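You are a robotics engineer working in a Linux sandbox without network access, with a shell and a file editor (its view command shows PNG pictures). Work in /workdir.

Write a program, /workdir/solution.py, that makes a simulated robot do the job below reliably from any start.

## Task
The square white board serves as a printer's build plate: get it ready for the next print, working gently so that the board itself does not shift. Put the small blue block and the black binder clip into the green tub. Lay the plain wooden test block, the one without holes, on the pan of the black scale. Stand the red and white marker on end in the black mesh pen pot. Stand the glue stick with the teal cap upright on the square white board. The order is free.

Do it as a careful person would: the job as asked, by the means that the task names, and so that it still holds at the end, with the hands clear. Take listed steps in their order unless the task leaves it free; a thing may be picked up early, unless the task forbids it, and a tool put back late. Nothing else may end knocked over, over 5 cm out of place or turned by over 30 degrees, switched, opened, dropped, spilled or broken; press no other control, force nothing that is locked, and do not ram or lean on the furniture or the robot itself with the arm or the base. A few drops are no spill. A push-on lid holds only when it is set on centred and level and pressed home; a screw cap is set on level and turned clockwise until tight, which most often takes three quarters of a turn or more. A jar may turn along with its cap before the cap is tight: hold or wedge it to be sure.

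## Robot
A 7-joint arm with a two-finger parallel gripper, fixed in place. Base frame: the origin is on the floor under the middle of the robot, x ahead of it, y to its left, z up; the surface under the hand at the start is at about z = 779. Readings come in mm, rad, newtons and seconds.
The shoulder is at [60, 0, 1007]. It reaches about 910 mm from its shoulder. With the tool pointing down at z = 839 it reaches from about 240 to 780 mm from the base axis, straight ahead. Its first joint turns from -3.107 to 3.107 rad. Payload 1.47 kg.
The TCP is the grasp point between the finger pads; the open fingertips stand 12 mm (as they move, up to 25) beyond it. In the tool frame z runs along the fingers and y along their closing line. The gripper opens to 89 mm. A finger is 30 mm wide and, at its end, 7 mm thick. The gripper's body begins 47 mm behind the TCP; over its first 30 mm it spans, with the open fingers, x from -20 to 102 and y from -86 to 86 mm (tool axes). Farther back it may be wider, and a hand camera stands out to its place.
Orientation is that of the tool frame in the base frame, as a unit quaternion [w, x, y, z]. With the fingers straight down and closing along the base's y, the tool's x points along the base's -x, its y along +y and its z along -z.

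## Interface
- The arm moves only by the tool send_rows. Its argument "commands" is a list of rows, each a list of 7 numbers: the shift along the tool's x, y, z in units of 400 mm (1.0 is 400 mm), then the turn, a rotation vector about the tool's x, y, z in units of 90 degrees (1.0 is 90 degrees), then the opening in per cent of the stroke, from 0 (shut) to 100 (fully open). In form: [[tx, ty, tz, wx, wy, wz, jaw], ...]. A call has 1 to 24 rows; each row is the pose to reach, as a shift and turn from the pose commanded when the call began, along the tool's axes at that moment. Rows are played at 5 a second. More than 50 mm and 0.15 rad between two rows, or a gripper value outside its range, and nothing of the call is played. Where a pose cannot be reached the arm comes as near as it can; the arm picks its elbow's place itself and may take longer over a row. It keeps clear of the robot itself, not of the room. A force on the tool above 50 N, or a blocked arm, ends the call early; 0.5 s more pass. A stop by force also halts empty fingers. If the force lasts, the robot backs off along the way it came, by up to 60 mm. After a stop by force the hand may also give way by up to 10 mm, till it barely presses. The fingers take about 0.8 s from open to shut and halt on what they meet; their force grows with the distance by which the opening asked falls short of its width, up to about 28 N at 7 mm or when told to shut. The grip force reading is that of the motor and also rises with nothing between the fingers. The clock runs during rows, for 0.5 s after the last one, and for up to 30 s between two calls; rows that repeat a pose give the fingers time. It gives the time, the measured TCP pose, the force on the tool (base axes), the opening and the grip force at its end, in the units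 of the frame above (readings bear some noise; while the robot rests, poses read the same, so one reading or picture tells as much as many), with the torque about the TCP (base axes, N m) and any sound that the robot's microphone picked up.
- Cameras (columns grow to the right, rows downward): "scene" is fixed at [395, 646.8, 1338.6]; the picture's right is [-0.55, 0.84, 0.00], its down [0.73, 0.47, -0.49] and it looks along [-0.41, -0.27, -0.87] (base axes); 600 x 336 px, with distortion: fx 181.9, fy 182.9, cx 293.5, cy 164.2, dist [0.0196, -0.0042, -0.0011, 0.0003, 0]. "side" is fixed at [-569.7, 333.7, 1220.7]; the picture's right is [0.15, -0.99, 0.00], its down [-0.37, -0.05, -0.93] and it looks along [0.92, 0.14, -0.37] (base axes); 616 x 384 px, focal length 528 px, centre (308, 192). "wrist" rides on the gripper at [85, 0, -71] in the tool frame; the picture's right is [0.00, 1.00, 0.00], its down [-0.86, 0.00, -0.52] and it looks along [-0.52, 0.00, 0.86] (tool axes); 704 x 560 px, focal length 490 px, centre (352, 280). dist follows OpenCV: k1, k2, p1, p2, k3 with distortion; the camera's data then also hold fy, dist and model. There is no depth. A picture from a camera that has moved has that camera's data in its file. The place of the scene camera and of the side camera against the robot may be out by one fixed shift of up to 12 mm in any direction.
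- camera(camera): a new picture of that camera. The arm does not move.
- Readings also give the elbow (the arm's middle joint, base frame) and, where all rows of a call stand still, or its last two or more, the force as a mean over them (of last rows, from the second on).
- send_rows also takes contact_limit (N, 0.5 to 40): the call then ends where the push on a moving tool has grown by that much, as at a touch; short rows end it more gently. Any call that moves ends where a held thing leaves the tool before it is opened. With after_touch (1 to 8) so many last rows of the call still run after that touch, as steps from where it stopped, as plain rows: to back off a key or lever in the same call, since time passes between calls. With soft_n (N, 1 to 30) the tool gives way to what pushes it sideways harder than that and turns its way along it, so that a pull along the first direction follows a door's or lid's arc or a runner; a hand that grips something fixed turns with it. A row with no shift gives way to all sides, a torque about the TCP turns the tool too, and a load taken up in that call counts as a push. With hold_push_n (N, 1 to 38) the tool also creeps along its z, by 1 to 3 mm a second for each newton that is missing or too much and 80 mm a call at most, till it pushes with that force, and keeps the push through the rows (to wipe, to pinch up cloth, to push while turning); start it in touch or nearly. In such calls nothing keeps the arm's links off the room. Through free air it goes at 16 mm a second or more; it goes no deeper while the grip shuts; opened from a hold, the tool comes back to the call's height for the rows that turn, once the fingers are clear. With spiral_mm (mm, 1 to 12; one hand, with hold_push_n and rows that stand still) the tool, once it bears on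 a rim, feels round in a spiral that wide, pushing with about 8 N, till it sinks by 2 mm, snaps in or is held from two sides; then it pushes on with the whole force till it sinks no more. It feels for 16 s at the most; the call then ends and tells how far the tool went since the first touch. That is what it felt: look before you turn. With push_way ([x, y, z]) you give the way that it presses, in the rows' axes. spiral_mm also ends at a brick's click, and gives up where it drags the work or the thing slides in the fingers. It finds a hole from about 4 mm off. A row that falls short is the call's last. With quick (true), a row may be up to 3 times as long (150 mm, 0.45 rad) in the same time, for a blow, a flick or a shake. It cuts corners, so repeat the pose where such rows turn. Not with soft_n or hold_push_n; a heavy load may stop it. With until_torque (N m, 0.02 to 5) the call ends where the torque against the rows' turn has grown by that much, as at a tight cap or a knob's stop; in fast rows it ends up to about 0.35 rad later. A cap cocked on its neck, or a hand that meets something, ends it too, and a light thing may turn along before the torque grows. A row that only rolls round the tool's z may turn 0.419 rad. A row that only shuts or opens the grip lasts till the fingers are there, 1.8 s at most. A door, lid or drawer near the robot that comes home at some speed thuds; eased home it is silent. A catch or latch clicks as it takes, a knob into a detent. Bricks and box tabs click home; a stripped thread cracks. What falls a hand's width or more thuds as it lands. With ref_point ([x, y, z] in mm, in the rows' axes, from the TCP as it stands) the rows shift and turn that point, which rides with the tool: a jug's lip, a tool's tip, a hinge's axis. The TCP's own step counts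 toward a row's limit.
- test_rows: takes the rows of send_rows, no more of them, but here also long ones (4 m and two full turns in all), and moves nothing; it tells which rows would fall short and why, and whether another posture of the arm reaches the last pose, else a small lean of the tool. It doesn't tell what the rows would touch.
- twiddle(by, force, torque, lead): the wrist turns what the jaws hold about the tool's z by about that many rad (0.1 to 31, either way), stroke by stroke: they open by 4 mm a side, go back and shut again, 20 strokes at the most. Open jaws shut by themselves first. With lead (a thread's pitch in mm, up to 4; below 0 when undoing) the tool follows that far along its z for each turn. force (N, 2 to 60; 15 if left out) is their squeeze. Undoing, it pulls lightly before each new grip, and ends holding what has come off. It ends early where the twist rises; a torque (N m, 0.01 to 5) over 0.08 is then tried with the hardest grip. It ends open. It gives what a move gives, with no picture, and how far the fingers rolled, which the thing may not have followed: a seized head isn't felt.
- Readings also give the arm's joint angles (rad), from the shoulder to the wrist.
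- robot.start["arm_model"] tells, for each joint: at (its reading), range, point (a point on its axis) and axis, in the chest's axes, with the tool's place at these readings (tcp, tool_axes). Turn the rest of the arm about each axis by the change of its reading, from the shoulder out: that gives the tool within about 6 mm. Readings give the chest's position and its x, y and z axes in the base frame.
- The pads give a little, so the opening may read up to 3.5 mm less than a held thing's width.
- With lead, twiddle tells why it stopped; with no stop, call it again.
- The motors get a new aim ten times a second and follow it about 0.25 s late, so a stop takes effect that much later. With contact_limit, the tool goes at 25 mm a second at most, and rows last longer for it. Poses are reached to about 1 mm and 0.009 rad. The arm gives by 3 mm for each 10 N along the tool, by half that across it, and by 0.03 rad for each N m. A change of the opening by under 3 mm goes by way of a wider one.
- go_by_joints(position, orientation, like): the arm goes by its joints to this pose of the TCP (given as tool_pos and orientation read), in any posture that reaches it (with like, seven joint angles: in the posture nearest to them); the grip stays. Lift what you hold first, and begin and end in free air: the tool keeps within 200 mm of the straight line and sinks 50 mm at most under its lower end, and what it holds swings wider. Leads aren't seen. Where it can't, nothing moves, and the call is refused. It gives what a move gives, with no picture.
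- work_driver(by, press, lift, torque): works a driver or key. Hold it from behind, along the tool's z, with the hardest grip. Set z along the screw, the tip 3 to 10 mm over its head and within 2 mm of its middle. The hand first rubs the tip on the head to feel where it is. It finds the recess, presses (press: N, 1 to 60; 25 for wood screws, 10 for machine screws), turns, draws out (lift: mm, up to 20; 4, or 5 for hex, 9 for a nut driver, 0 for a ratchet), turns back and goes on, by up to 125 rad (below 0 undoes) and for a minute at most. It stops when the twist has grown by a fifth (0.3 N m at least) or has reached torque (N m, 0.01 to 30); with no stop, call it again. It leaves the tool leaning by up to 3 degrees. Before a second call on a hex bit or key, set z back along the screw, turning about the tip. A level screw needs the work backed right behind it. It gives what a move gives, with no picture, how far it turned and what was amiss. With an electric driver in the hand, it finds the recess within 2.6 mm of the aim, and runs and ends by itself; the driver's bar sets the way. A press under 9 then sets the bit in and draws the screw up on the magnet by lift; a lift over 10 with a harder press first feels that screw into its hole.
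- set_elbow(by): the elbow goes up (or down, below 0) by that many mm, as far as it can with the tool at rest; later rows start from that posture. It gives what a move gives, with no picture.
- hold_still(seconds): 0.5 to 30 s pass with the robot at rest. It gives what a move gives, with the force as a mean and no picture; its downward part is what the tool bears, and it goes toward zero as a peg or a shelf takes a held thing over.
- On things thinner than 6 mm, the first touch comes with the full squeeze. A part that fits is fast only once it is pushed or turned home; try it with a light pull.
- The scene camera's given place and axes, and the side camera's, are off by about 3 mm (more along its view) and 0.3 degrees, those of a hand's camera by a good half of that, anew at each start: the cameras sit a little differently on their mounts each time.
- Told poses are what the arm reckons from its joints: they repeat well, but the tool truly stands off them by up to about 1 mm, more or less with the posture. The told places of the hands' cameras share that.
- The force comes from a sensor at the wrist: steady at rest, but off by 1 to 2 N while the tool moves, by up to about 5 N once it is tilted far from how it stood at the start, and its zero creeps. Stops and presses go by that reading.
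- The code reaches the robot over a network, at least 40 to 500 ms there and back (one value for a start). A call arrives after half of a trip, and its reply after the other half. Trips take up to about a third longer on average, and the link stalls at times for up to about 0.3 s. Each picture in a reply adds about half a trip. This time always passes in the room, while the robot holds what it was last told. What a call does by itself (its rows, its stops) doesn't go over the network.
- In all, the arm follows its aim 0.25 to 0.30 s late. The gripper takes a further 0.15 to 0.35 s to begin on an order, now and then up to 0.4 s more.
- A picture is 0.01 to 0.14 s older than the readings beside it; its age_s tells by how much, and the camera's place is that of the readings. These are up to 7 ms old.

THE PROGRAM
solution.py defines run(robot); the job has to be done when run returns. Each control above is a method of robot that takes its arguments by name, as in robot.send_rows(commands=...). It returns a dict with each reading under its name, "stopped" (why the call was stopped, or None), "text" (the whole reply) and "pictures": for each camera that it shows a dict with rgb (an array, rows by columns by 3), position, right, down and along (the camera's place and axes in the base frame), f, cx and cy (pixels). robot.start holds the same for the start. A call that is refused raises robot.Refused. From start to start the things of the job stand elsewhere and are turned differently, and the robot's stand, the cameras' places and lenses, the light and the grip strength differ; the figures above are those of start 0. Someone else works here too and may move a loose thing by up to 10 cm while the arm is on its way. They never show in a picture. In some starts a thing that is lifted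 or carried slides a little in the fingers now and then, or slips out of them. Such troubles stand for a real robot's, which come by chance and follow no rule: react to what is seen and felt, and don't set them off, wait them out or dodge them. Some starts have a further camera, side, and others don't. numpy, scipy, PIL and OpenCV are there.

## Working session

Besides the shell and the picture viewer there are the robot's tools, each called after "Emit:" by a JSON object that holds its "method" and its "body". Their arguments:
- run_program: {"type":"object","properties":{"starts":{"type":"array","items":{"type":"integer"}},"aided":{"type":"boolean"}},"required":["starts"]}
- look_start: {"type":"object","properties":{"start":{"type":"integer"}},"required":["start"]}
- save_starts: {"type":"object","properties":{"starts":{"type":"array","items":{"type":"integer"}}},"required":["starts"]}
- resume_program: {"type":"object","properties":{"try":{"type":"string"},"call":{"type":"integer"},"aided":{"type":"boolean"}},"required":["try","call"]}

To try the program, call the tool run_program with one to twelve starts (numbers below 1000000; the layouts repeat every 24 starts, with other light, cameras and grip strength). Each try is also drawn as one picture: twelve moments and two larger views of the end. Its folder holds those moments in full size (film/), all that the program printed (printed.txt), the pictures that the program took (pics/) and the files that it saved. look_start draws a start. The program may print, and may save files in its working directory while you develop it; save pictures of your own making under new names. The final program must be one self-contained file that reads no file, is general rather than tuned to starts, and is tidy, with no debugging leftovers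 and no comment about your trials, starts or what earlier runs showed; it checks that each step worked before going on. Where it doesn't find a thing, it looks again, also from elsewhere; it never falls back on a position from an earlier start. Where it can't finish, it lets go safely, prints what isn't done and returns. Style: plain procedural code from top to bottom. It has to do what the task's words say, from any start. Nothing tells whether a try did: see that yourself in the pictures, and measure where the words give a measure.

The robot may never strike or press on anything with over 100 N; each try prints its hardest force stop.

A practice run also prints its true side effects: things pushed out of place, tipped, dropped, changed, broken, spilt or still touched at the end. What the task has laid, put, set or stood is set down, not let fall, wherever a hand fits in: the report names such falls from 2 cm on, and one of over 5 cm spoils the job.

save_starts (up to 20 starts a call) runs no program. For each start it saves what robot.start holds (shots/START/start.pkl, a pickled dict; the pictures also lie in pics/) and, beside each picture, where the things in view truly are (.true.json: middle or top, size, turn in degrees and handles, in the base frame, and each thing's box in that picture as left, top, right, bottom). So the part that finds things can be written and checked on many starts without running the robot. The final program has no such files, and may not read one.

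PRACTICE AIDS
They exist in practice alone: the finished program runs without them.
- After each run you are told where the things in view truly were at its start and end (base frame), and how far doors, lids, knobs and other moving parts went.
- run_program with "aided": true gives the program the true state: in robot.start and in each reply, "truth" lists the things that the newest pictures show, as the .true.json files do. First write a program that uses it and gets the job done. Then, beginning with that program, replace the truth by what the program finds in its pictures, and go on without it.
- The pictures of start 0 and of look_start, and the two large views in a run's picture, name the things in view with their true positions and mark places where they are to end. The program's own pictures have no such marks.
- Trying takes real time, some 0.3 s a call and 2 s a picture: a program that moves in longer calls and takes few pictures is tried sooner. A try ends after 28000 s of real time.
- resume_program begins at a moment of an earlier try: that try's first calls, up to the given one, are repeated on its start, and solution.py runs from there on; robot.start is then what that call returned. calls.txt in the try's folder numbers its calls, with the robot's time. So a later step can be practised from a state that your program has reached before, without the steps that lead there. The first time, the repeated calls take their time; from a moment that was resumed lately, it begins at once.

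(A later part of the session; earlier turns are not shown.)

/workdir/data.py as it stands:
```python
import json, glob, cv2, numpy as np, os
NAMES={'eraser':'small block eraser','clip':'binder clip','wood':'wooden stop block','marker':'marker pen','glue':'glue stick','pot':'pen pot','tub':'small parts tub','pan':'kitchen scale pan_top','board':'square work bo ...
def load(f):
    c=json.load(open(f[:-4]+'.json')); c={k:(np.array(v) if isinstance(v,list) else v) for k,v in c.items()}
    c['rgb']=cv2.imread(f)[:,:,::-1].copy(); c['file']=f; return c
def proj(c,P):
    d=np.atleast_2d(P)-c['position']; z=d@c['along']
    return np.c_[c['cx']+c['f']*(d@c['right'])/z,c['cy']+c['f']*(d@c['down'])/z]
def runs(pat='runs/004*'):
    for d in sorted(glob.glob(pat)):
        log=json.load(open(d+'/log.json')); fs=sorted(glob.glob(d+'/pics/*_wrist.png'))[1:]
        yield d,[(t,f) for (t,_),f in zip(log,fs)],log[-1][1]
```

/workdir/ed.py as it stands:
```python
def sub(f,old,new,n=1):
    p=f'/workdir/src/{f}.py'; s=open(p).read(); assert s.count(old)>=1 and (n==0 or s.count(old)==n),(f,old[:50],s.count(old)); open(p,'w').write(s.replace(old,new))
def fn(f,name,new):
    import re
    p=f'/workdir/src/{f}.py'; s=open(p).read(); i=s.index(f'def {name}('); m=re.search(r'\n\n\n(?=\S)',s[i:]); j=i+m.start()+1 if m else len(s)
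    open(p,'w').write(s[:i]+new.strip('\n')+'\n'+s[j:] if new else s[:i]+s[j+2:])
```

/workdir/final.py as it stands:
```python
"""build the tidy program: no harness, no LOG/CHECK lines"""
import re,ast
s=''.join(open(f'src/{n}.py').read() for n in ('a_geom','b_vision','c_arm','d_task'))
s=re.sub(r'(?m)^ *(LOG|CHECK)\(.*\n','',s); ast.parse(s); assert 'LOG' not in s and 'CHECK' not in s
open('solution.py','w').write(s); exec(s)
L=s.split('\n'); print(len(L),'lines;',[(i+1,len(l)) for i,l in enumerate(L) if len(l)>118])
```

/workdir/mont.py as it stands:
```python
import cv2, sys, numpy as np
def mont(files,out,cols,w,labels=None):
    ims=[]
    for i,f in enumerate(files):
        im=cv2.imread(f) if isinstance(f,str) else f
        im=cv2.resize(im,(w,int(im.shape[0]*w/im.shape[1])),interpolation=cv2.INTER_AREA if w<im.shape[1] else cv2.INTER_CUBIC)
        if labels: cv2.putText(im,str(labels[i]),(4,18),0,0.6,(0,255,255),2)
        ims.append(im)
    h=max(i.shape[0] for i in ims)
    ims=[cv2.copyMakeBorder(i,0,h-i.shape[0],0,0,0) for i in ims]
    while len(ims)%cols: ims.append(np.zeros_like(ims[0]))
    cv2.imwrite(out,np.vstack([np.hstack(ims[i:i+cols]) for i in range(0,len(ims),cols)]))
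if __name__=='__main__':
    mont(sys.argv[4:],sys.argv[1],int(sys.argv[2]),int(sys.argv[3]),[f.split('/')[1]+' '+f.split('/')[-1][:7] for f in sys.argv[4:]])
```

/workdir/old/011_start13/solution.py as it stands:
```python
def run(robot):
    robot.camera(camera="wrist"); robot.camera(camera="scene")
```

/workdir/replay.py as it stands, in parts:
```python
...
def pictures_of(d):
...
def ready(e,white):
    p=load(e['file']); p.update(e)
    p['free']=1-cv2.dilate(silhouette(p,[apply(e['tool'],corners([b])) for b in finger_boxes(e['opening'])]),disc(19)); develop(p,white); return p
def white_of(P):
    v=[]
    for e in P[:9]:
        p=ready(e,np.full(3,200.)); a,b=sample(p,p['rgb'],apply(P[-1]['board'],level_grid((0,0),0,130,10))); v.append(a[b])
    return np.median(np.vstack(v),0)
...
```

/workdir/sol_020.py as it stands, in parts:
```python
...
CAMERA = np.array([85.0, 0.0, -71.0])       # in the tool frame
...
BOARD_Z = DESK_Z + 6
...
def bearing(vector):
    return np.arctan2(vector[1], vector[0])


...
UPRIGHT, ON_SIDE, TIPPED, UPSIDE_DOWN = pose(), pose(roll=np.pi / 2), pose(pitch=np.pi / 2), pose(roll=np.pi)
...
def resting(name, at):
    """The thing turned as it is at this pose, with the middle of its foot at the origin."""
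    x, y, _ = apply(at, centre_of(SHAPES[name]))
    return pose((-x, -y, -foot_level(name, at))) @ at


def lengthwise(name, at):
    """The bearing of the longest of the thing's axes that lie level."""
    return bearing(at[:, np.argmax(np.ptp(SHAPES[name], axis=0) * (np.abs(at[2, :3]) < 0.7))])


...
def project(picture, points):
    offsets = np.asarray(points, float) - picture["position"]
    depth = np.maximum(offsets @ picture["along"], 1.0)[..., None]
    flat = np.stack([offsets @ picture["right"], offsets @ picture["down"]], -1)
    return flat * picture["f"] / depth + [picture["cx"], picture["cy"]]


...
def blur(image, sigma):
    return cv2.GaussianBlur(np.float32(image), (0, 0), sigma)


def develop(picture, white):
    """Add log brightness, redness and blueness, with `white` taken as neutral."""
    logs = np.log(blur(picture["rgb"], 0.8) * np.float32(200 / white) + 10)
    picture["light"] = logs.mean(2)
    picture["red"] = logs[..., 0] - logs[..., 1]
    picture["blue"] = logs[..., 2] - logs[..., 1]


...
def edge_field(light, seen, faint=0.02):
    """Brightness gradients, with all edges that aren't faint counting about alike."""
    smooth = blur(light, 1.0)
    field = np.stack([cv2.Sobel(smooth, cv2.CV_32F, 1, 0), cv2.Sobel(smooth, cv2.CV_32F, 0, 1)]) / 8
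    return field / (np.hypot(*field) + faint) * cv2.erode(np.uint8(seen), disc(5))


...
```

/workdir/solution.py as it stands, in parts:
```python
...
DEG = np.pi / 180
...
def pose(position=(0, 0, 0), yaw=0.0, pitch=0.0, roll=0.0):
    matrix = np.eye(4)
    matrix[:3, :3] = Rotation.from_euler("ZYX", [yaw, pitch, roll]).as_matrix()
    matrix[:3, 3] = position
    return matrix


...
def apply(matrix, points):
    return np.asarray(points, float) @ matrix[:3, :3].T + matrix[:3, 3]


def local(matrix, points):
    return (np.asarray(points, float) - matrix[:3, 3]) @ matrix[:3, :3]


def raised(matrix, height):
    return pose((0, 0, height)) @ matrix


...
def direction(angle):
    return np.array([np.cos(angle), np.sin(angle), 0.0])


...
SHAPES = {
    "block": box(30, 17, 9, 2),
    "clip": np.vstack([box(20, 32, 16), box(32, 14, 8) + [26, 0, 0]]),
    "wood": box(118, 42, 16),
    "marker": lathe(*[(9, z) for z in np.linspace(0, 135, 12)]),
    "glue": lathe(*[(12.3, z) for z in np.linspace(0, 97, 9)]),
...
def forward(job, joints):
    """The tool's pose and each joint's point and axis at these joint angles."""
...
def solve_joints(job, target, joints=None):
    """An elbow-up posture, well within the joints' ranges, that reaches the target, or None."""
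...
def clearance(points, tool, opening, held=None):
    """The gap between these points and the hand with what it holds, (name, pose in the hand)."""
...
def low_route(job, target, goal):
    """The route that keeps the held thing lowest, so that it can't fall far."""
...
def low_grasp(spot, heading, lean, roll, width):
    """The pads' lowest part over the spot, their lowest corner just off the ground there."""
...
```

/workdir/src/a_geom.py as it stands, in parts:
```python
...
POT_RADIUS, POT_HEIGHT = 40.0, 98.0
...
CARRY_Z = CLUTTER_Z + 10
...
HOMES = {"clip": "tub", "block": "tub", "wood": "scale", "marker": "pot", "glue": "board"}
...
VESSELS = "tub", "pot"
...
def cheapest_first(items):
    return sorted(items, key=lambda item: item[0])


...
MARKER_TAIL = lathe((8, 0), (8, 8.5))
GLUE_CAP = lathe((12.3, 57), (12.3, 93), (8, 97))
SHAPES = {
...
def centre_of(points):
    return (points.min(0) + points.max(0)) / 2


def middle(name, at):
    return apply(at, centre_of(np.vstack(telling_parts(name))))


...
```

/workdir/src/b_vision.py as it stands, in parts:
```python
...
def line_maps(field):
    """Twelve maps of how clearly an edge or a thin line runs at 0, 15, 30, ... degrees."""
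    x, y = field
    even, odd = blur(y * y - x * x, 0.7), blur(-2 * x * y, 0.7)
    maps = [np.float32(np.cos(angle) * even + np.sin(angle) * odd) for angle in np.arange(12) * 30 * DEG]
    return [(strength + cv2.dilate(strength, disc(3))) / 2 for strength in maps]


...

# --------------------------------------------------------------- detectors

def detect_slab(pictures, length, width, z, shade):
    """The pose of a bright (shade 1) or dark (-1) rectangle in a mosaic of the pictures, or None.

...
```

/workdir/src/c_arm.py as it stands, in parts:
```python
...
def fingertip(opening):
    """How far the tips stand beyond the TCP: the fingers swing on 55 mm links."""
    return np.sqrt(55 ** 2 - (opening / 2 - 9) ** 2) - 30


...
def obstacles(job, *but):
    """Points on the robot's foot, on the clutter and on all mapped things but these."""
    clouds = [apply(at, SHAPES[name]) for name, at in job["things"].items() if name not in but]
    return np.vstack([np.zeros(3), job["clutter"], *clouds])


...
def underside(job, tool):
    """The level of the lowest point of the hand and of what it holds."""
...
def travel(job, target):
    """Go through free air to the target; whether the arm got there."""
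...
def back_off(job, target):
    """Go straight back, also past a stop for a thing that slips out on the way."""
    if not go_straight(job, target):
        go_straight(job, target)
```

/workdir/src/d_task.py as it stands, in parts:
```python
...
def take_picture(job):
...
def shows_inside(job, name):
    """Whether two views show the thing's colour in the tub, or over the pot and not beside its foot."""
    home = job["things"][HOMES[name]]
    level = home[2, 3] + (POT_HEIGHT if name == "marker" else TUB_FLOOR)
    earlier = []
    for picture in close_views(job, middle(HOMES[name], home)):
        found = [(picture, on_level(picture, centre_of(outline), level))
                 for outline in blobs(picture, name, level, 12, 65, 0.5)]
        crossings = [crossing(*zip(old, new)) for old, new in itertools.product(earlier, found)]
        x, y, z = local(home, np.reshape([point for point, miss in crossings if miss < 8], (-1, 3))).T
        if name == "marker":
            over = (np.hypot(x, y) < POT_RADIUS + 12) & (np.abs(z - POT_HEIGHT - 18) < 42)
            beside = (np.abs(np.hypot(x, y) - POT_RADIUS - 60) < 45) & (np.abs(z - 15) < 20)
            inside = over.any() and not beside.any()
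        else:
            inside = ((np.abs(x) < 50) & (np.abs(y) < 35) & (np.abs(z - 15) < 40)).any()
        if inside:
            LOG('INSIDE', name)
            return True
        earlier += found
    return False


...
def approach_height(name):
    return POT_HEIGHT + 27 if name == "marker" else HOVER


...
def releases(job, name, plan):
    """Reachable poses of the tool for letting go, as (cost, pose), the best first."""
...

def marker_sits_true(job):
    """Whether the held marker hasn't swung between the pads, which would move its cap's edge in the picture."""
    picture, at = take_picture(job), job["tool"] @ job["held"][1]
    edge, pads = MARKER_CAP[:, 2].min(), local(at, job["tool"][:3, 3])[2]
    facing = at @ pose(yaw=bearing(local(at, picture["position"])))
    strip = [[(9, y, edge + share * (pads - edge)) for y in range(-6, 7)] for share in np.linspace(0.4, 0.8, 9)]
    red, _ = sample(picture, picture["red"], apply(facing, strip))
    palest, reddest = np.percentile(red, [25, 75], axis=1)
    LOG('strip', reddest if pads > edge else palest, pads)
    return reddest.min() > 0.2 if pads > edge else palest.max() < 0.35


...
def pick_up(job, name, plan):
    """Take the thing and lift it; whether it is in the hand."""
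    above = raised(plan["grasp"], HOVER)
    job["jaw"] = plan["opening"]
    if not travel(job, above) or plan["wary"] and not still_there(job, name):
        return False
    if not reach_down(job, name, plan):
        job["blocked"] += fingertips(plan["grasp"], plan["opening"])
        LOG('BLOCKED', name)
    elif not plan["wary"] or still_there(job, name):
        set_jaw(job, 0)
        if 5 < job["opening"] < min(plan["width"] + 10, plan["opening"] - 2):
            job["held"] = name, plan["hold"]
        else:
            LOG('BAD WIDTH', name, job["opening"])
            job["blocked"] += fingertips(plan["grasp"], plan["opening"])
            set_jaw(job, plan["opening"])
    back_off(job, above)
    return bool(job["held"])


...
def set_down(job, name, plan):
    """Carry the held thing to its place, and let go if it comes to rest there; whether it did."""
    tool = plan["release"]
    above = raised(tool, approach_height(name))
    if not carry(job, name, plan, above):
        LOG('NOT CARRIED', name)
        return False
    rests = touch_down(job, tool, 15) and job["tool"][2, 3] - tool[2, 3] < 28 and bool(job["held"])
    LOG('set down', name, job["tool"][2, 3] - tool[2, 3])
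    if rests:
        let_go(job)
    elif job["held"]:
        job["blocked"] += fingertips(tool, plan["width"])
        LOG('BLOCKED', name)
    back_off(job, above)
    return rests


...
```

View /workdir/runs/027_start223/film.png

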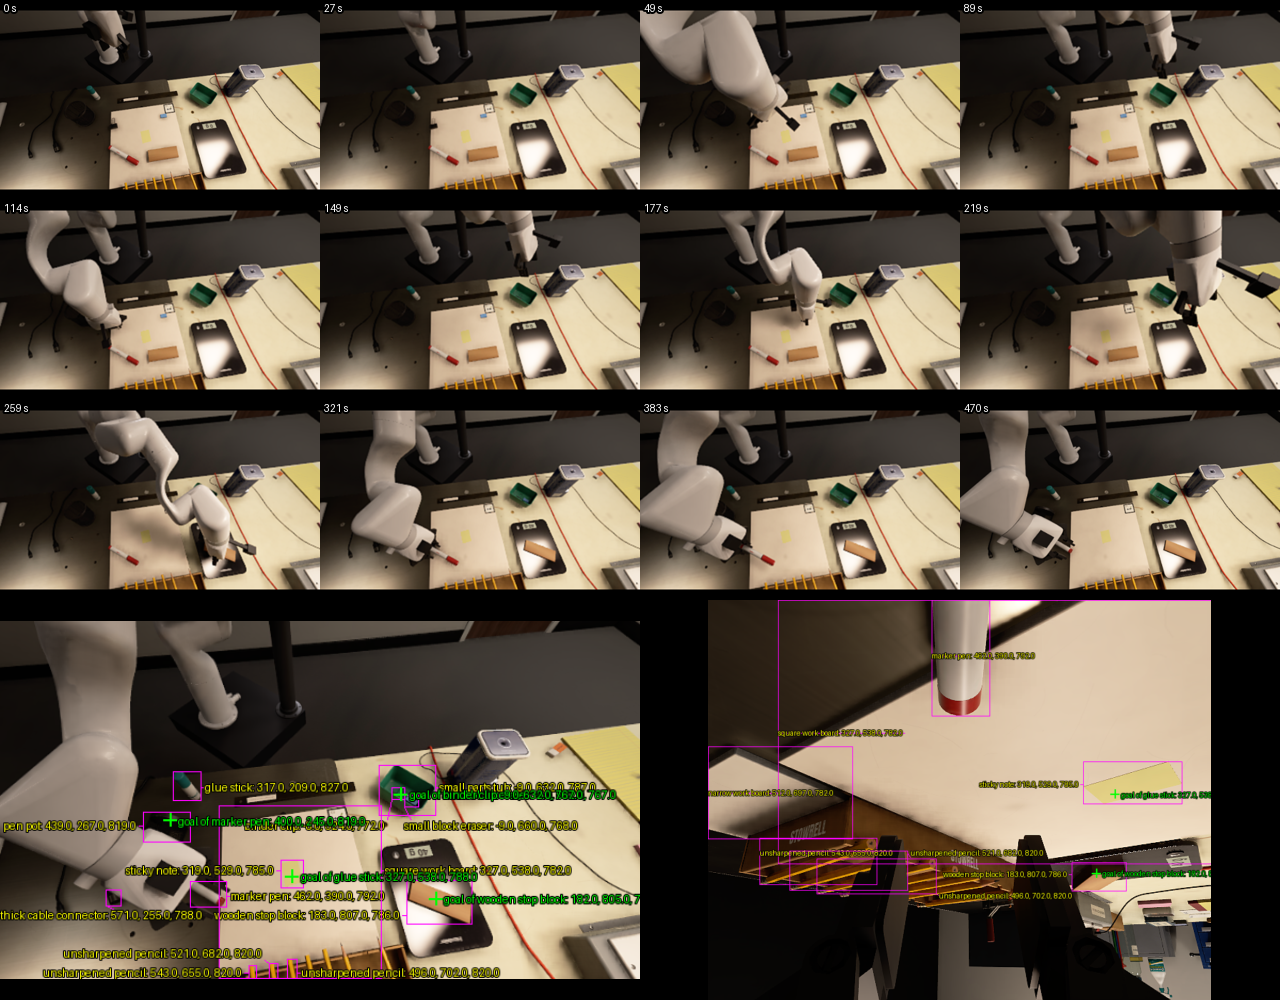

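```bash
cd /workdir && tail -22 runs/027_start223/calls.txt | tr '\n' ';'; ls runs/027_start223 runs/025_start220 runs/024_start220
```

```text
272 432.8 s send_rows;273 436.9 s send_rows;274 437.8 s send_rows;275 439.6 s send_rows;276 441.1 s send_rows;277 441.5 s test_rows;278 447.1 s send_rows;279 447.3 s test_rows;280 449.9 s send_rows;281 450.1 s camera;282 450.5 s test_rows;283 455.4 s send_rows;284 455.6 s camera;285 456.2 s test_rows;286 461.7 s send_rows;287 461.9 s test_rows;288 463.6 s send_rows;289 466.3 s send_rows;290 467.9 s send_rows;291 468.1 s test_rows;292 470.0 s send_rows;293 470.2 s camera;runs/024_start220:
calls.txt
film
film.png
pics
printed.txt
solution.py
swing.pkl

runs/025_start220:
calls.txt
film
film.png
pics
printed.txt
solution.py
swing.pkl

runs/027_start223:
calls.txt
film
film.png
pics
printed.txt
solution.py
swing.pkl
```

```bash
cd /workdir && cp sol_020.py solution.py && cat > t_knock.py <<'EOF'
import pickle,glob
exec(open('sol_020.py').read())
np.set_printoptions(suppress=True,precision=1)
S=pickle.load(open('runs/027_start223/swing.pkl','rb'))
st=pickle.load(open(sorted(glob.glob('shots/*/start.pkl'))[0],'rb'))
job={"arm":{k:np.array(v) for k,v in st["arm_model"].items()},"chest":np.array(st["chest position"]),"things":{'pot':pose((420,252,779)),'glue':pose((317,209,779))},"clutter":np.empty((0,3)),"jaw":0,'opening':16.7}
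job['tool']=S[-1]['T']; job['joints']=solve_joints(job,job['tool']); print(S[-1]['t'],job['tool'][:3,3])
hold=pose((-116,0,25),pitch=np.pi/2); job['held']='marker',hold
for hd in (101,-79):
    heading=hd*DEG; g=low_grasp(np.r_[432,506,785]+48.5*direction(heading),heading,-35*DEG,0,17)
    tg=raised(g,62); q=solve_joints(job,tg)
    if q is None: continue
    c=local(job['tool'],S[-1]['t']['centre']); ax=np.array([-np.cos(35*DEG),0,np.sin(35*DEG)])
    P=apply(job['things']['pot'],SHAPES['pot'])
    print('heading',hd)
    for at in low_route(job,tg,q)[::2]:
        pts=apply(at,c+np.linspace(-67,67,30)[:,None]*ax); qq=solve_joints(job,at)
        w=forward(job,qq)[1][5] if qq is not None else np.zeros(3)
        print(at[:3,3],'marker gap',round(np.linalg.norm(pts[:,None]-P,axis=2).min()-9),'hand gap',round(clearance(P,at,17)),'wrist',round(np.linalg.norm(P-w,axis=1).min()))
    print('at grasp',clearance(P,g,40))
EOF
python t_knock.py
```

```text
{'name': 'marker pen', 'centre': [434.0, 244.0, 989.0], 'size': [135.0, 20.0, 18.0], 'yaw': -32.0, 'tilt': 120, 'foot_top_z': [926.0, 1052.0]} [ 394.8  266.4 1024.5]
heading -79
[ 395.3  267.2 1017.7] marker gap 39 hand gap 111 wrist 322
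[ 399.1  273.4 1018.7] marker gap 35 hand gap 117 wrist 326
[ 406.4  284.3 1019.5] marker gap 29 hand gap 121 wrist 335
[ 416.3  298.2 1018.1] marker gap 25 hand gap 116 wrist 346
[427.9 313.3 991.1] marker gap 4 hand gap 89 wrist 340
[439.5 328.4 961.1] marker gap 3 hand gap 63 wrist 330
[449.3 343.  931.1] marker gap 32 hand gap 47 wrist 317
[456.2 357.3 906.9] marker gap 52 hand gap 47 wrist 303
[459.5 371.8 885.2] marker gap 65 hand gap 59 wrist 283
[459.5 386.9 873.6] marker gap 78 hand gap 60 wrist 264
[457.  402.6 876.1] marker gap 91 hand gap 41 wrist 253
[453.1 418.1 877.4] marker gap 106 hand gap 25 wrist 239
[449.  432.4 877.9] marker gap 119 hand gap 22 wrist 227
[445.3 444.2 877.9] marker gap 131 hand gap 22 wrist 217
[442.8 452.2 877.7] marker gap 139 hand gap 23 wrist 211
[441.9 455.1 877.3] marker gap 142 hand gap 24 wrist 209
at grasp 3.5279686304308826
```

```bash
cd /workdir && cat > mkhand2.py <<'EOF'
import pickle,glob,cv2
exec(open('sol_020.py').read())
from mont import mont
D=[]
def nominal(lean,tail):
    at=pose((0,0,BOARD_Z))@resting('marker',TIPPED); yaw=lengthwise('marker',at)+(np.pi if tail else 0)
    return np.linalg.inv(low_grasp(np.r_[0,0,BOARD_Z]+48.5*direction(yaw),yaw,lean*DEG,0,18))@at
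def add(lab,p,T,swing):
    p={k:(np.array(v,float) if k in('position','right','down','along') else v) for k,v in p.items()}
    lean=min((-5,-15,-25,3),key=lambda l:abs(l-np.degrees(np.arcsin(T[2,2]))))
    develop(p,np.array([215,200,180.])); tail=np.median(p['red'][395:450,340:364])<0.35
    for k in('light','red','blue'): del p[k]
    D.append(dict(lab=lab,p=p,T=T,hold=nominal(lean,tail),swing=swing,tail=tail,lean=lean))
n={}
for h in pickle.load(open('hand.pkl','rb')):
    run=h['f'].split('/')[1]; t=h['t']
    if run[:3]=='021' or t and (np.linalg.norm(local(h['T'],t['centre'])-[-46,0,25])>16 or t['tilt']>100): continue
    n[run]=n.get(run,0)+1
    if n[run]>4: continue
    add(run[1:3]+'_'+run[9:]+':'+str(h['k']),dict(h['j'],rgb=cv2.imread(h['f'])[...,::-1].copy()),h['T'],22 if '218' in run else t['tilt']-90 if t else 0)
for f in sorted(glob.glob('runs/*/swing.pkl')):
    for k,s in enumerate(pickle.load(open(f,'rb'))):
        if s['o']>5: add(f[6:8]+'_'+f[14:17]+':'+str(k),s['p'],s['T'],s['t']['tilt']-90)
pickle.dump(D,open('hand2.pkl','wb')); print(len(D),sum(d['tail'] for d in D))
S=[d for d in D if d['swing']>5]
mont([np.uint8(255*(d['p']['rgb'][280:560,270:434,::-1]/255)**.75) for d in S],'v/a.jpg',8,190,[d['lab'][3:]+' '+str(d['swing']) for d in S])
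EOF
python mkhand2.py
```

```text
148 84
```

View /workdir/v/a.jpg

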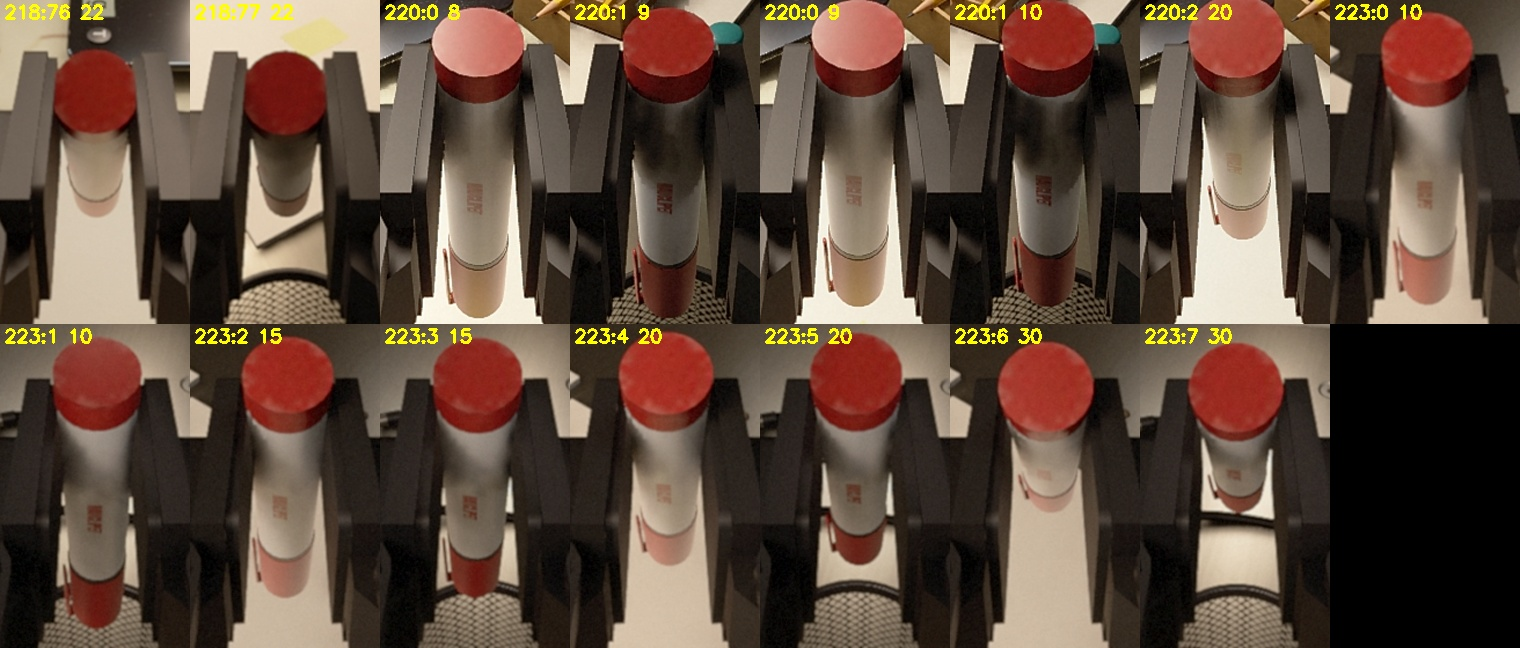

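```bash
cd /workdir && cat > t_swing.py <<'EOF'
import pickle,sys,time
exec(open('sol_020.py').read())
D=pickle.load(open('hand2.pkl','rb'))
def measure(picture,tool,hold,faint,base,R,umin):
    strength=0
    for channel in ("light","red"):
        x,y=edge_field(picture[channel],np.ones(picture[channel].shape),faint)
        strength=np.maximum(strength,x*x-y*y)
    strength=cv2.dilate(np.float32(strength),np.ones((1,3)))
    ends=apply(hold,[(0,0,0),(0,0,135)]); near,far=ends[np.argsort(-ends[:,0])]
    pads=near+(far-near)*19/135
    res={}
    for swing in range(-4,42,2):
        turn=pose(pads,pitch=swing*DEG)@pose(-pads)
        axis=apply(turn,[pads+(far-pads)*umin,far]); best=-1e9
        for shift,radius in itertools.product(np.arange(-3,3.1,.5),R):
            sides=[]
            for side in (-1,1):
                a,b=project(picture,apply(tool,axis+[0,shift+side*radius,0]))
                col,row=np.linspace(a,b,max(2,int(b[1]-a[1]))).round().astype(int).T
                ok=row<len(strength)
                sides.append((strength[row[ok],col[ok]]-base).sum())
            best=max(best,sum(sides)+min(sides))
        res[swing]=best
    return res
for d in D: develop(d['p'],np.array([215,200,180.]))
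for args in [(0.01,0.25,(8.4,9),0.2),(0.02,0.15,(8.4,9),0.2),(0.01,0.25,(8.4,9),0.3)]:
    err=[];bad=[];marg=[];t0=time.time()
    for d in D:
        r=measure(d['p'],d['T'],d['hold'],*args); s=max(r,key=r.get)
        lo=max(v for k,v in r.items() if k<=8); hi=max(v for k,v in r.items() if k>=14)
        if d['swing']>5 or abs(s-d['swing'])>5: bad.append(f"{d['lab']} {d['swing']}>{s} ({lo:.0f}/{hi:.0f})")
        else: err.append(s-d['swing']); marg.append(lo-hi)
    print(args,np.round(np.percentile(err,[0,10,50,90,100])),'margin',np.round(np.percentile(marg,[0,3,10,50])),round((time.time()-t0)/len(D),2)); print('  ',' | '.join(bad))
EOF
python t_swing.py
```

```text
(0.01, 0.25, (8.4, 9), 0.2) [-4. -4.  0.  4.  5.] margin [30. 51. 64. 94.] 0.05
   05_0:39 0>6 (203/135) | 05_0:40 0>6 (200/130) | 06_116:39 0>6 (160/92) | 06_116:40 0>6 (160/92) | 15_21:107 0>6 (113/100) | 15_22:102 0>6 (206/139) | 15_22:146 0>12 (201/195) | 15_22:147 0>12 (186/187) | 16_11:73 0>6 (183/140) | 16_16:67 0>8 (198/187) | 16_22:90 0>6 (206/141) | 17_16:53 0>12 (195/196) | 17_16:60 0>12 (194/196) | 17_16:67 0>12 (194/193) | 17_16:74 0>12 (194/195) | 17_201:53 0>6 (215/156) | 17_203:54 0>6 (188/136) | 17_204:60 0>6 (226/154) | 17_204:61 0>6 (229/158) | 17_205:58 0>12 (153/147) | 18_16:53 0>12 (194/194) | 18_16:54 0>10 (200/195) | 18_208:57 0>14 (203/212) | 18_208:58 0>12 (211/215) | 20_214:59 0>6 (198/114) | 20_215:52 0>6 (122/103) | 20_215:53 0>6 (204/91) | 20_216:52 0>6 (131/99) | 20_217:52 0>6 (136/107) | 20_217:53 0>6 (183/98) | 20_218:76 22>26 (47/73) | 20_218:77 22>26 (81/85) | 20_220:52 0>6 (218/150) | 20_220:53 0>6 (196/128) | 20_224:54 0>6 (223/152) | 20_224:55 0>6 (214/159) | 24_220:0 8>8 (177/156) | 24_220:1 9>4 (162/141) | 25_220:0 9>10 (165/153) | 25_220:1 10>8 (154/143) | 25_220:2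 20>22 (47/94) | 27_223:0 10>10 (161/129) | 27_223:1 10>10 (159/133) | 27_223:2 15>16 (89/122) | 27_223:3 15>16 (127/134) | 27_223:4 20>20 (58/102) | 27_223:5 20>22 (71/96) | 27_223:6 30>-4 (58/42) | 27_223:7 30>32 (56/57)
(0.02, 0.15, (8.4, 9), 0.2) [-4. -4.  0.  4.  5.] margin [ 18.  52.  69. 104.] 0.05
   05_0:39 0>6 (206/136) | 05_0:40 0>6 (203/131) | 06_116:40 0>6 (158/94) | 15_22:102 0>6 (200/132) | 15_22:146 0>10 (204/191) | 15_22:147 0>12 (184/180) | 16_11:73 0>6 (170/133) | 16_16:67 0>8 (202/176) | 16_22:90 0>6 (201/136) | 17_16:53 0>12 (193/189) | 17_16:60 0>12 (191/188) | 17_16:67 0>10 (192/184) | 17_16:74 0>12 (192/187) | 17_201:53 0>6 (216/153) | 17_203:54 0>6 (174/129) | 17_204:60 0>6 (230/154) | 17_204:61 0>6 (241/164) | 17_205:58 0>10 (136/124) | 18_16:53 0>8 (192/186) | 18_16:54 0>10 (205/194) | 18_208:57 0>12 (207/212) | 18_208:58 0>12 (224/223) | 19_0:70 -1>6 (132/97) | 20_214:59 0>6 (192/106) | 20_215:52 0>6 (116/105) | 20_215:53 0>6 (206/89) | 20_216:52 0>6 (123/94) | 20_217:52 0>8 (119/99) | 20_217:53 0>6 (179/94) | 20_218:76 22>26 (61/71) | 20_218:77 22>26 (85/90) | 20_220:52 0>6 (218/146) | 20_220:53 0>6 (191/120) | 20_224:54 0>6 (226/149) | 20_224:55 0>6 (222/163) | 24_220:0 8>8 (183/153) | 24_220:1 9>10 (155/139) | 25_220:0 9>10 (169/150) | 25_220:1 10>12 (150/142) | 25_220:2 20>22 (66/97) | 27_223:0 10>10 (161/126) | 27_223:1 10>8 (168/142) | 27_223:2 15>16 (95/121) | 27_223:3 15>16 (132/137) | 27_223:4 20>20 (74/103) | 27_223:5 20>22 (81/102) | 27_223:6 30>-4 (69/43) | 27_223:7 30>-4 (68/61)
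(0.01, 0.25, (8.4, 9), 0.3) [-4. -4.  0.  4.  5.] margin [18. 46. 55. 80.] 0.06
   05_0:39 0>6 (166/114) | 05_0:40 0>6 (161/113) | 05_0:41 0>6 (146/101) | 05_0:42 0>6 (157/115) | 06_116:39 0>6 (120/67) | 06_116:40 0>6 (120/66) | 06_116:41 0>6 (173/83) | 15_13:70 0>6 (139/93) | 15_21:107 0>6 (78/73) | 15_21:108 0>6 (153/60) | 15_22:102 0>6 (170/114) | 15_22:103 0>6 (173/108) | 15_22:146 0>12 (156/158) | 15_22:147 0>12 (141/154) | 15_23:82 0>6 (161/106) | 15_6:88 0>6 (190/102) | 16_11:73 0>6 (147/111) | 16_16:67 0>10 (153/149) | 16_22:90 0>6 (170/114) | 16_22:91 0>6 (167/108) | 17_16:53 0>14 (149/158) | 17_16:60 0>14 (148/158) | 17_16:67 0>12 (149/155) | 17_16:74 0>14 (149/157) | 17_200:63 0>6 (176/126) | 17_201:53 0>6 (173/125) | 17_203:54 0>6 (153/113) | 17_203:55 0>6 (175/90) | 17_204:60 0>6 (187/125) | 17_204:61 0>6 (192/135) | 17_205:58 0>12 (112/114) | 18_16:53 0>12 (149/157) | 18_16:54 0>12 (160/164) | 18_208:57 0>14 (156/171) | 18_208:58 0>14 (166/181) | 18_210:59 0>6 (182/118) | 18_211:66 0>6 (148/92) | 18_212:52 0>6 (183/126) | 18_212:53 0>6 (178/133) | 19_0:70 -1>6 (104/83) | 20_214:59 0>6 (165/95) | 20_215:52 0>6 (86/75) | 20_215:53 0>6 (163/63) | 20_216:52 0>6 (94/75) | 20_217:52 0>6 (101/81) | 20_217:53 0>6 (146/69) | 20_218:76 22>26 (-0/54) | 20_218:77 22>26 (38/68) | 20_220:52 0>6 (176/118) | 20_220:53 0>6 (155/109) | 20_222:61 0>6 (185/89) | 20_224:54 0>6 (183/122) | 20_224:55 0>6 (179/139) | 24_220:0 8>8 (144/121) | 24_220:1 9>8 (136/108) | 25_220:0 9>10 (129/121) | 25_220:1 10>8 (127/111) | 25_220:2 20>22 (10/71) | 27_223:0 10>10 (131/101) | 27_223:1 10>10 (137/113) | 27_223:2 15>16 (64/106) | 27_223:3 15>16 (97/112) | 27_223:4 20>22 (27/78) | 27_223:5 20>22 (47/71) | 27_223:6 30>30 (4/31) | 27_223:7 30>32 (31/44)
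```

```bash
cd /workdir && cat > t_swing.py <<'EOF'
import pickle,sys,time
exec(open('sol_020.py').read())
D=pickle.load(open('hand2.pkl','rb'))
def measure(picture,tool,hold,faint,base,rb,rc,umin,depths):
    arc=np.array([direction(a) for a in np.linspace(-1.3,1.3,40)])
    edges=np.array([np.linspace((0,side*r,z0),(0,side*r,z1),40) for side in (-1,1) for r,z0,z1 in ((rb,0,88),(rc,88,130))]
        +[arc*r+[0,0,z] for r,z in ((8,0),(8,8.5),(rc,88),(8.5,132))])
    facing=hold@pose(yaw=bearing(local(hold,CAMERA)))
    grip=local(hold,(0,0,18))[2]; pads=apply(hold,(0,0,grip))
    beyond=np.abs(edges[:,1:,2]-grip)>umin
    fields=[edge_field(picture[c],np.ones(picture[c].shape),faint) for c in ("light","red")]
    fields=[np.dstack([blur(y*y-x*x,.7),blur(-2*x*y,.7)]) for x,y in fields]
    res={}
    shifts=np.array(list(itertools.product(range(-10,5,1),np.arange(-3,3.1,.5),depths)))
    for swing in range(-4,42,2):
        pts=apply(pose(pads,pitch=swing*DEG)@pose(-pads)@facing,edges)
        px=project(picture,apply(tool,pts+shifts[:,None,None]))
        d=np.diff(px,axis=2)[:,beyond]; px=np.float32(px[:,:,1:][:,beyond])
        L=np.linalg.norm(d,axis=-1)*(px[...,1]<558); a=2*np.arctan2(d[...,1],d[...,0])
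        s=0
        for f in fields:
            v=cv2.remap(f,px,None,cv2.INTER_LINEAR); s=np.maximum(s,v[...,0]*np.cos(a)+v[...,1]*np.sin(a))
        sc=((s-base)*L).sum(1); res[swing]=sc.max(),shifts[sc.argmax()]
    return res
for d in D: develop(d['p'],np.array([215,200,180.]))
for args in eval(sys.argv[1]):
    err=[];bad=[];marg=[];top=[];t0=time.time()
    for d in D:
        r=measure(d['p'],d['T'],d['hold'],*args); s=max(r,key=lambda k:r[k][0])
        lo=max(v[0] for k,v in r.items() if k<=8); hi=max(v[0] for k,v in r.items() if k>=14)
        if d['swing']>5 or abs(s-d['swing'])>5: bad.append(f"{d['lab']} {d['swing']}>{s} ({lo:.0f}/{hi:.0f})")
        else: err.append(s-d['swing']); marg.append(lo-hi); top.append((d['tail'],lo,*r[s][1]))
    top=np.array(top)
    print(args,np.round(np.percentile(err,[0,10,50,90,100])),'margin',np.round(np.percentile(marg,[0,3,10,50])),[top[top[:,0]==k,1:].mean(0).round(1) for k in (1,0)],round((time.time()-t0)/len(D),2)); print('  ',' | '.join(bad)[-700:])
EOF
timeout 550 python t_swing.py "[(0.01,0.2,8.4,9.2,22,(0,)),(0.01,0.2,8.2,8.9,22,(0,)),(0.01,0.2,8.4,9.0,22,(0,3))]"
```

```text
(0.01, 0.2, 8.4, 9.2, 22, (0,)) [-4. -1.  0.  4.  5.] margin [ 9. 31. 47. 77.] [array([165.9,   0.8,  -0.2,   0. ]), array([197.1,   0.9,  -0.9,   0. ])] 0.21
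   /116) | 17_203:54 0>6 (187/136) | 17_204:61 0>6 (196/141) | 17_205:58 0>6 (103/84) | 18_16:53 0>6 (141/115) | 18_208:57 0>6 (153/133) | 18_208:58 0>6 (148/138) | 18_212:53 0>6 (154/121) | 19_0:70 -1>6 (149/113) | 20_215:52 0>6 (157/116) | 20_217:52 0>6 (146/113) | 20_218:76 22>28 (35/89) | 20_218:77 22>28 (55/110) | 20_220:53 0>6 (154/98) | 20_224:55 0>6 (175/132) | 24_220:0 8>10 (123/122) | 24_220:1 9>10 (106/130) | 25_220:0 9>12 (114/127) | 25_220:1 10>12 (107/129) | 25_220:2 20>24 (31/78) | 27_223:0 10>2 (110/96) | 27_223:1 10>12 (105/111) | 27_223:2 15>16 (59/97) | 27_223:3 15>18 (62/104) | 27_223:4 20>22 (43/71) | 27_223:5 20>18 (43/100) | 27_223:6 30>36 (32/56) | 27_223:7 30>30 (27/80)
(0.01, 0.2, 8.2, 8.9, 22, (0,)) [-4. -2.  0.  4.  5.] margin [ 9. 28. 42. 77.] [array([163.4,   1.7,  -0.3,   0. ]), array([191. ,   0.4,  -0.9,   0. ])] 0.21
   17_16:67 0>6 (136/103) | 17_16:74 0>6 (138/107) | 17_203:54 0>6 (186/133) | 18_16:53 0>6 (138/106) | 18_208:57 0>6 (149/125) | 18_208:58 0>6 (146/137) | 18_212:53 0>6 (159/123) | 20_218:76 22>28 (28/91) | 20_218:77 22>28 (52/115) | 24_220:0 8>10 (124/118) | 24_220:1 9>10 (109/128) | 25_220:0 9>12 (116/120) | 25_220:1 10>12 (109/127) | 25_220:2 20>24 (26/81) | 27_223:0 10>2 (116/98) | 27_223:1 10>12 (112/114) | 27_223:2 15>16 (70/95) | 27_223:3 15>18 (67/106) | 27_223:4 20>22 (41/74) | 27_223:5 20>18 (36/103) | 27_223:6 30>36 (30/56) | 27_223:7 30>32 (25/76)
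(0.01, 0.2, 8.4, 9.0, 22, (0, 3)) [-4. -2.  0.  2.  4.] margin [13. 25. 33. 78.] [array([167.7,   1.1,  -0.3,   2.1]), array([ 1.989e+02,  1.000e-01, -1.000e+00,  7.000e-01])] 0.41
   15_21:107 0>6 (130/91) | 15_22:147 0>6 (165/143) | 16_11:73 0>6 (183/140) | 17_203:54 0>6 (186/136) | 17_204:61 0>6 (196/142) | 19_0:70 -1>6 (151/109) | 20_215:52 0>6 (157/114) | 20_217:52 0>6 (147/113) | 20_218:76 22>26 (35/91) | 20_218:77 22>26 (59/118) | 24_220:0 8>8 (175/119) | 24_220:1 9>8 (155/130) | 25_220:0 9>10 (122/122) | 25_220:1 10>10 (110/129) | 25_220:2 20>22 (31/103) | 27_223:0 10>10 (117/95) | 27_223:1 10>10 (113/114) | 27_223:2 15>16 (84/110) | 27_223:3 15>16 (98/130) | 27_223:4 20>22 (43/77) | 27_223:5 20>22 (50/112) | 27_223:6 30>36 (32/57) | 27_223:7 30>28 (34/82)
```

```bash
cd /workdir && cat > e_swing.py <<'EOF'
from ed import *
sub('a_geom','''GLUE_CAP = lathe''','''# The marker's edges as seen from its +x: the sides of its barrel and cap, and the arcs where its colours end.
MARKER_EDGES = np.array(
    [np.linspace((0, side * radius, foot), (0, side * radius, top), 40)
     for side in (-1, 1) for radius, foot, top in ((8.4, 0, 88), (9, 88, 130))]
    + [[radius * direction(angle) + [0, 0, z] for angle in np.linspace(-1.3, 1.3, 40)]
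       for radius, z in ((8, 0), (8, 8.5), (9, 88), (8.5, 132))])
GLUE_CAP = lathe''')
sub('b_vision','''

# --------------------------------------------------------------- detectors
''','''

def curve_match(picture, maps, starts, ends):
    """For each set of short strokes, over how many pixels they run along edges, less a share of their length."""
    pixels = project(picture, starts)
    across, down = np.moveaxis(project(picture, ends) - pixels, -1, 0)
    slopes = (np.arctan2(down, across) / (15 * DEG)).round().astype(int) % 12
    cells = np.clip(pixels.round(), 0, np.subtract(maps.shape[:0:-1], 1)).astype(int)
    seen = (cells == pixels.round()).all(-1)
    return ((maps[slopes, cells[..., 1], cells[..., 0]] - 0.25) * np.hypot(across, down) * seen).sum(-1)


# --------------------------------------------------------------- detectors
''')
fn('d_task','marker_sits_true','''
def swung_hold(job):
    """The marker's pose in the hand if its edges show that it has swung between the pads, else None."""
    picture, hold = take_picture(job), job["held"][1]
    whole = np.ones(picture["light"].shape)
    maps = np.maximum(*[line_maps(edge_field(picture[key], whole, faint=0.01)) for key in ("light", "red")])
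    height = local(hold, (0, 0, fingertip(job["opening"]) - 7))[2]
    pads, centre = apply(hold, [(0, 0, height), centre_of(SHAPES["marker"])])
    edges = apply(hold @ pose(yaw=bearing(local(hold, CAMERA))), MARKER_EDGES)
    clear = np.abs(MARKER_EDGES[:, 1:, 2] - height) > 22
    slides = np.array(list(itertools.product(range(-10, 4), np.arange(-3, 3.1, 0.5), (0, 1.5, 3))))[:, None]
    fits = []
    for slant in np.arange(-7, 46, 2) * DEG:
        swing = slant - np.arctan2(centre[2] - pads[2], pads[0] - centre[0])
        turn = pose(pads, pitch=swing) @ pose(-pads)
        strokes = [apply(job["tool"], apply(turn, part[clear]) + slides) for part in (edges[:, :-1], edges[:, 1:])]
        fits.append((-curve_match(picture, maps, *strokes).max(), swing, turn))
    _, swing, turn = cheapest_first(fits)[0]
    LOG('SWUNG' if abs(swing) > 9 * DEG else 'swing', swing / DEG, -cheapest_first(fits)[0][0])
    return turn @ hold if abs(swing) > 9 * DEG else None
''')
fn('d_task','carry','''
def turning_place(job, name, plan):
    """A pose over the board, turned as for letting go, or None.  What slips out there is easily taken up again."""
    tool, limit = plan["release"], 90 - np.ptp(SHAPES[name], axis=0).max() / 2
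    spot = apply(job["board"], np.clip(local(job["board"], tool[:3, 3]), -limit, limit))
    stop = pose(yaw=bearing(spot) - bearing(tool[:3, 3])) @ tool
    stop[:2, 3] = spot[:2]
    stop = raised(stop, CARRY_Z - underside(job, stop))
    room = clearance(obstacles(job, name), stop, plan["width"], job["held"])
    return stop if room > 20 and solve_joints(job, stop) is not None else None


def carry(job, name, plan):
    """Take the held thing to above its place, aiming anew if the marker swings; whether it got there."""
    stop = turning_place(job, name, plan) if HOMES[name] in VESSELS and not plan["aside"] else None
    for _ in range(4):
        above = raised(plan["release"], approach_height(name))
        if not (travel(job, above if stop is None else stop) and job["held"]):
            return False
        from_the_side = abs(job["tool"][2, 2]) < 0.65
        hold = swung_hold(job) if name == "marker" and from_the_side else None
        if hold is not None:
            job["held"], plan["hold"] = (name, hold), hold
            _, plan["release"] = next(releases(job, name, plan), (None, None))
            if plan["release"] is None:
                return False
        elif stop is None:
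            return True
        stop = None
    return False
''')
sub('d_task','''    tool = plan["release"]
    above = raised(tool, approach_height(name))
    if not carry(job, name, plan, above):
        LOG('NOT CARRIED', name)
        return False
''','''    if not carry(job, name, plan):
        LOG('NOT CARRIED', name)
        return False
    tool = plan["release"]
''')
sub('d_task','''        LOG('BLOCKED', name)
    back_off(job, above)
    return rests''','''        LOG('BLOCKED', name)
    back_off(job, raised(tool, approach_height(name)))
    return rests''')
sub('d_task','''            over = (np.hypot(x, y) < POT_RADIUS + 12) & (np.abs(z - POT_HEIGHT - 18) < 42)
            beside = (np.abs(np.hypot(x, y) - POT_RADIUS - 60) < 45) & (np.abs(z - 15) < 20)
            inside = over.any() and not beside.any()
''','''            # A marker that leans on the pot from outside reaches the rim too, but neither of its ends is within it.
            outward = np.hypot(x, y) - POT_RADIUS
            over = (outward < 12) & (np.abs(z - POT_HEIGHT - 18) < 42)
            within = (outward < -6) & (over | (np.abs(z - 15) < 25))
            beside = (np.abs(outward - 60) < 45) & (np.abs(z - 15) < 20)
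            inside = over.any() and within.any() and not beside.any()
''')
EOF
python e_swing.py && python final.py && python unused.py && cat t_inside.py replay.py && cat > t_swing2.py <<'EOF'
import pickle,time
exec(''.join(open(f'src/{n}.py').read() for n in ('a_geom','b_vision','c_arm','d_task')))
D=pickle.load(open('hand2.pkl','rb')); R=[]
def LOG(*a): R.append(a)
t0=time.time(); err=[]
for d in D:
    develop(d['p'],np.array([215,200,180.])); take_picture=lambda job:d['p']
    h=swung_hold({'tool':d['T'],'held':('marker',d['hold']),'opening':17}); s=round(R[-1][1]); err.append(s-d['swing'])
    if d['swing']>5 or abs(err[-1])>6:
        if h is not None: swung_hold({'tool':d['T'],'held':('marker',h),'opening':17})
        print(d['lab'],d['swing'],s,round(R[-1][2]),'again',round(R[-1][1]),end=' | ')
print(np.unique(err,return_counts=True),(time.time()-t0)/len(D))
EOF
python t_swing2.py
```

```text
1376 lines; []
"""for each picture with the tub near its centre: does a clip/block blob lie inside? vs truth"""
from replay import *
import collections
tot=collections.Counter()
for d in sorted(sum((glob.glob(a+'*') for a in sys.argv[1:]),[])):
    P=pictures_of(d); W=white_of(P); c=collections.Counter(); wrong=[]
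    for e in P:
        if 'tub' not in e['true']: continue
        tub=e['true']['tub']; j=json.load(open(e['file'][:-4]+'.json'))
        p=load(e['file']); u=project(p,middle('tub',tub))
        if np.abs(u-[352,280]).max()>40 or p['position'][2]>1150: continue
        p=ready(e,W)
        for name in ('clip','block'):
            if name not in e['true']: continue
            t=(np.abs(local(tub,middle(name,e['true'][name]))[:2])<[52,37]).all()
            lv=tub[2,3]+TUB_FLOOR
            pts=[local(tub,on_level(p,centre_of(o),lv+6)) for o in blobs(p,name,lv,12,65,.5)]
            f=any((np.abs(q[:2])<[52,37]).all() for q in pts)
            c[name,bool(t),f]+=1
            if t!=f: wrong.append((name[0],'FP' if f else 'FN',e['k']))
    print(d[5:],wrong); tot+=c
print(tot)
"""helpers to replay a run's pictures offline"""
import json,glob,sys,time
from data import load
src=''.join(open(f'src/{n}.py').read() for n in ('a_geom','b_vision','c_arm','d_task','z_harness'))
exec(src)
def pictures_of(d):
    C=json.load(open(d+'/calls.json')); fs=sorted(glob.glob(d+'/pics/*_wrist.png'),key=lambda f:int(f.split('/')[-1].split('_')[0]))[1:]; job={'things':{}}; k=0; out=[]
    for c in C:
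        TRUTH(job,{'truth':list(c['truth'].values())})
        if 'tool_pos' in c:
            w,x,y,z=c['orientation']; tool=pose(c['tool_pos']); tool[:3,:3]=Rotation.from_quat([x,y,z,w]).as_matrix(); op=c['opening']
        if c['call']=='camera':
            out.append(dict(file=fs[k],tool=tool,opening=op,true=dict(job['things']),board=job.get('board'),n=c['n'],k=k+1)); k+=1
    return out
def ready(e,white):
    p=load(e['file']); p.update(e)
    p['free']=1-cv2.dilate(silhouette(p,[apply(e['tool'],corners([b])) for b in finger_boxes(e['opening'])]),disc(19)); develop(p,white); return p
def white_of(P):
    v=[]
    for e in P[:9]:
        p=ready(e,np.full(3,200.)); a,b=sample(p,p['rgb'],apply(P[-1]['board'],level_grid((0,0),0,130,10))); v.append(a[b])
    return np.median(np.vstack(v),0)
def entries(name,margin=60,dedupe=True):
    import pickle
    out=[]
    for d,P in pickle.load(open('v/set.pkl','rb')).items():
        seen=[]
        for e in P:
            if name not in e['raw']: continue
            c=middle(name,e['true'][name]); u=project(e['cam'],c)
            if not(margin<u[0]<704-margin and margin<u[1]<560-margin) or e['opening']<80: continue
            key=np.r_[c,e['cam']['position']]
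            if dedupe and any(np.abs(key-k).max()<12 for k in seen): continue
            seen.append(key); e['u']=u; out.append(e)
    return out
def prep(e):
    p=ready(e,e['white'])
    if e['trim'] is not None: p['position']=p['position']+e['tool'][:3,:3]@e['trim']
    return p
20_218:76 22 26 86 again 0 | 20_218:77 22 26 109 again 0 | 24_220:0 8 8 167 again 8 | 24_220:1 9 8 139 again 8 | 25_220:0 9 10 157 again 0 | 25_220:1 10 10 136 again 0 | 25_220:2 20 22 90 again 0 | 27_223:0 10 10 127 again 0 | 27_223:1 10 10 133 again 0 | 27_223:2 15 16 111 again 0 | 27_223:3 15 16 132 again 0 | 27_223:4 20 22 79 again 0 | 27_223:5 20 22 111 again 0 | 27_223:6 30 36 53 again 0 | 27_223:7 30 32 83 again 0 | (array([-6, -4, -3, -2, -1,  0,  1,  2,  3,  4,  5,  6]), array([ 1, 12,  1, 16,  6, 63,  7, 23,  2,  9,  1,  7])) 0.4047072143168063
```

```bash
cd /workdir && cat > t_pot.py <<'EOF'
from replay import *
def LOG(*a): pass
pots={213:(392,305),214:(479,354),215:(385,305),216:(413,306),217:(615,24),218:(409,-146),219:(506,395),220:(503,317),221:(441,218),222:(601,163),223:(420,252),224:(306,257)}
def test(P,pot):
    global close_views
    close_views=lambda job,spot:P
    return shows_inside({'things':{'pot':pot}},'marker')
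def aimed(p,pot): return np.abs(project(p,middle('pot',pot))-[352,280]).max()<25 and 1100<p['position'][2]<1150
for s,xy in pots.items():
    pot=pose((*xy,779)); fs=sorted(glob.glob(f'runs/020_start{s}/pics/*_wrist.png'),key=lambda f:int(f.split('/')[-1].split('_')[0]))
    P=[p for p in map(load,fs[-8:]) if aimed(p,pot)][-2:]
    for p in P: p['free']=np.ones((560,704),np.uint8); develop(p,np.array([215,200,180.]))
    print(s,len(P),test(P,pot),end=' | ')
print()
for d in sorted(glob.glob('runs/01[0-9]_*')):
    try: P=pictures_of(d)
    except Exception as e: continue
    E=[e for e in P if 'pot' in e['true'] and aimed({k:np.array(v) for k,v in json.load(open(e['file'][:-4]+'.json')).items()},e['true']['pot'])][-2:]
    if len(E)<2: continue
    t=[c['truth']['marker'] for c in json.load(open(d+'/calls.json')) if 'marker' in c['truth'] and c['n']<=E[-1]['n']][-1]
    r=np.linalg.norm(E[-1]['true']['pot'][:2,3]-t['centre'][:2]); W=white_of(P)
    res=test([ready(e,W) for e in E],E[-1]['true']['pot'])
    if res!=(r<35) or abs(t['tilt']-90)>5: print(d[5:],round(r),t['tilt'],res,end=' | ')
    else: print('.',end='')
EOF
python t_pot.py
```

```text
Traceback (most recent call last):
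  File "/workdir/t_pot.py", line 13, in <module>
    print(s,len(P),test(P,pot),end=' | ')
                   ~~~~^^^^^^^
  File "/workdir/t_pot.py", line 7, in test
    return shows_inside({'things':{'pot':pot}},'marker')
  File "<string>", line 1023, in shows_inside
  File "<string>", line 841, in views
  File "<string>", line 776, in travel
  File "<string>", line 575, in solve_joints
  File "<string>", line 548, in forward
KeyError: 'arm'
```

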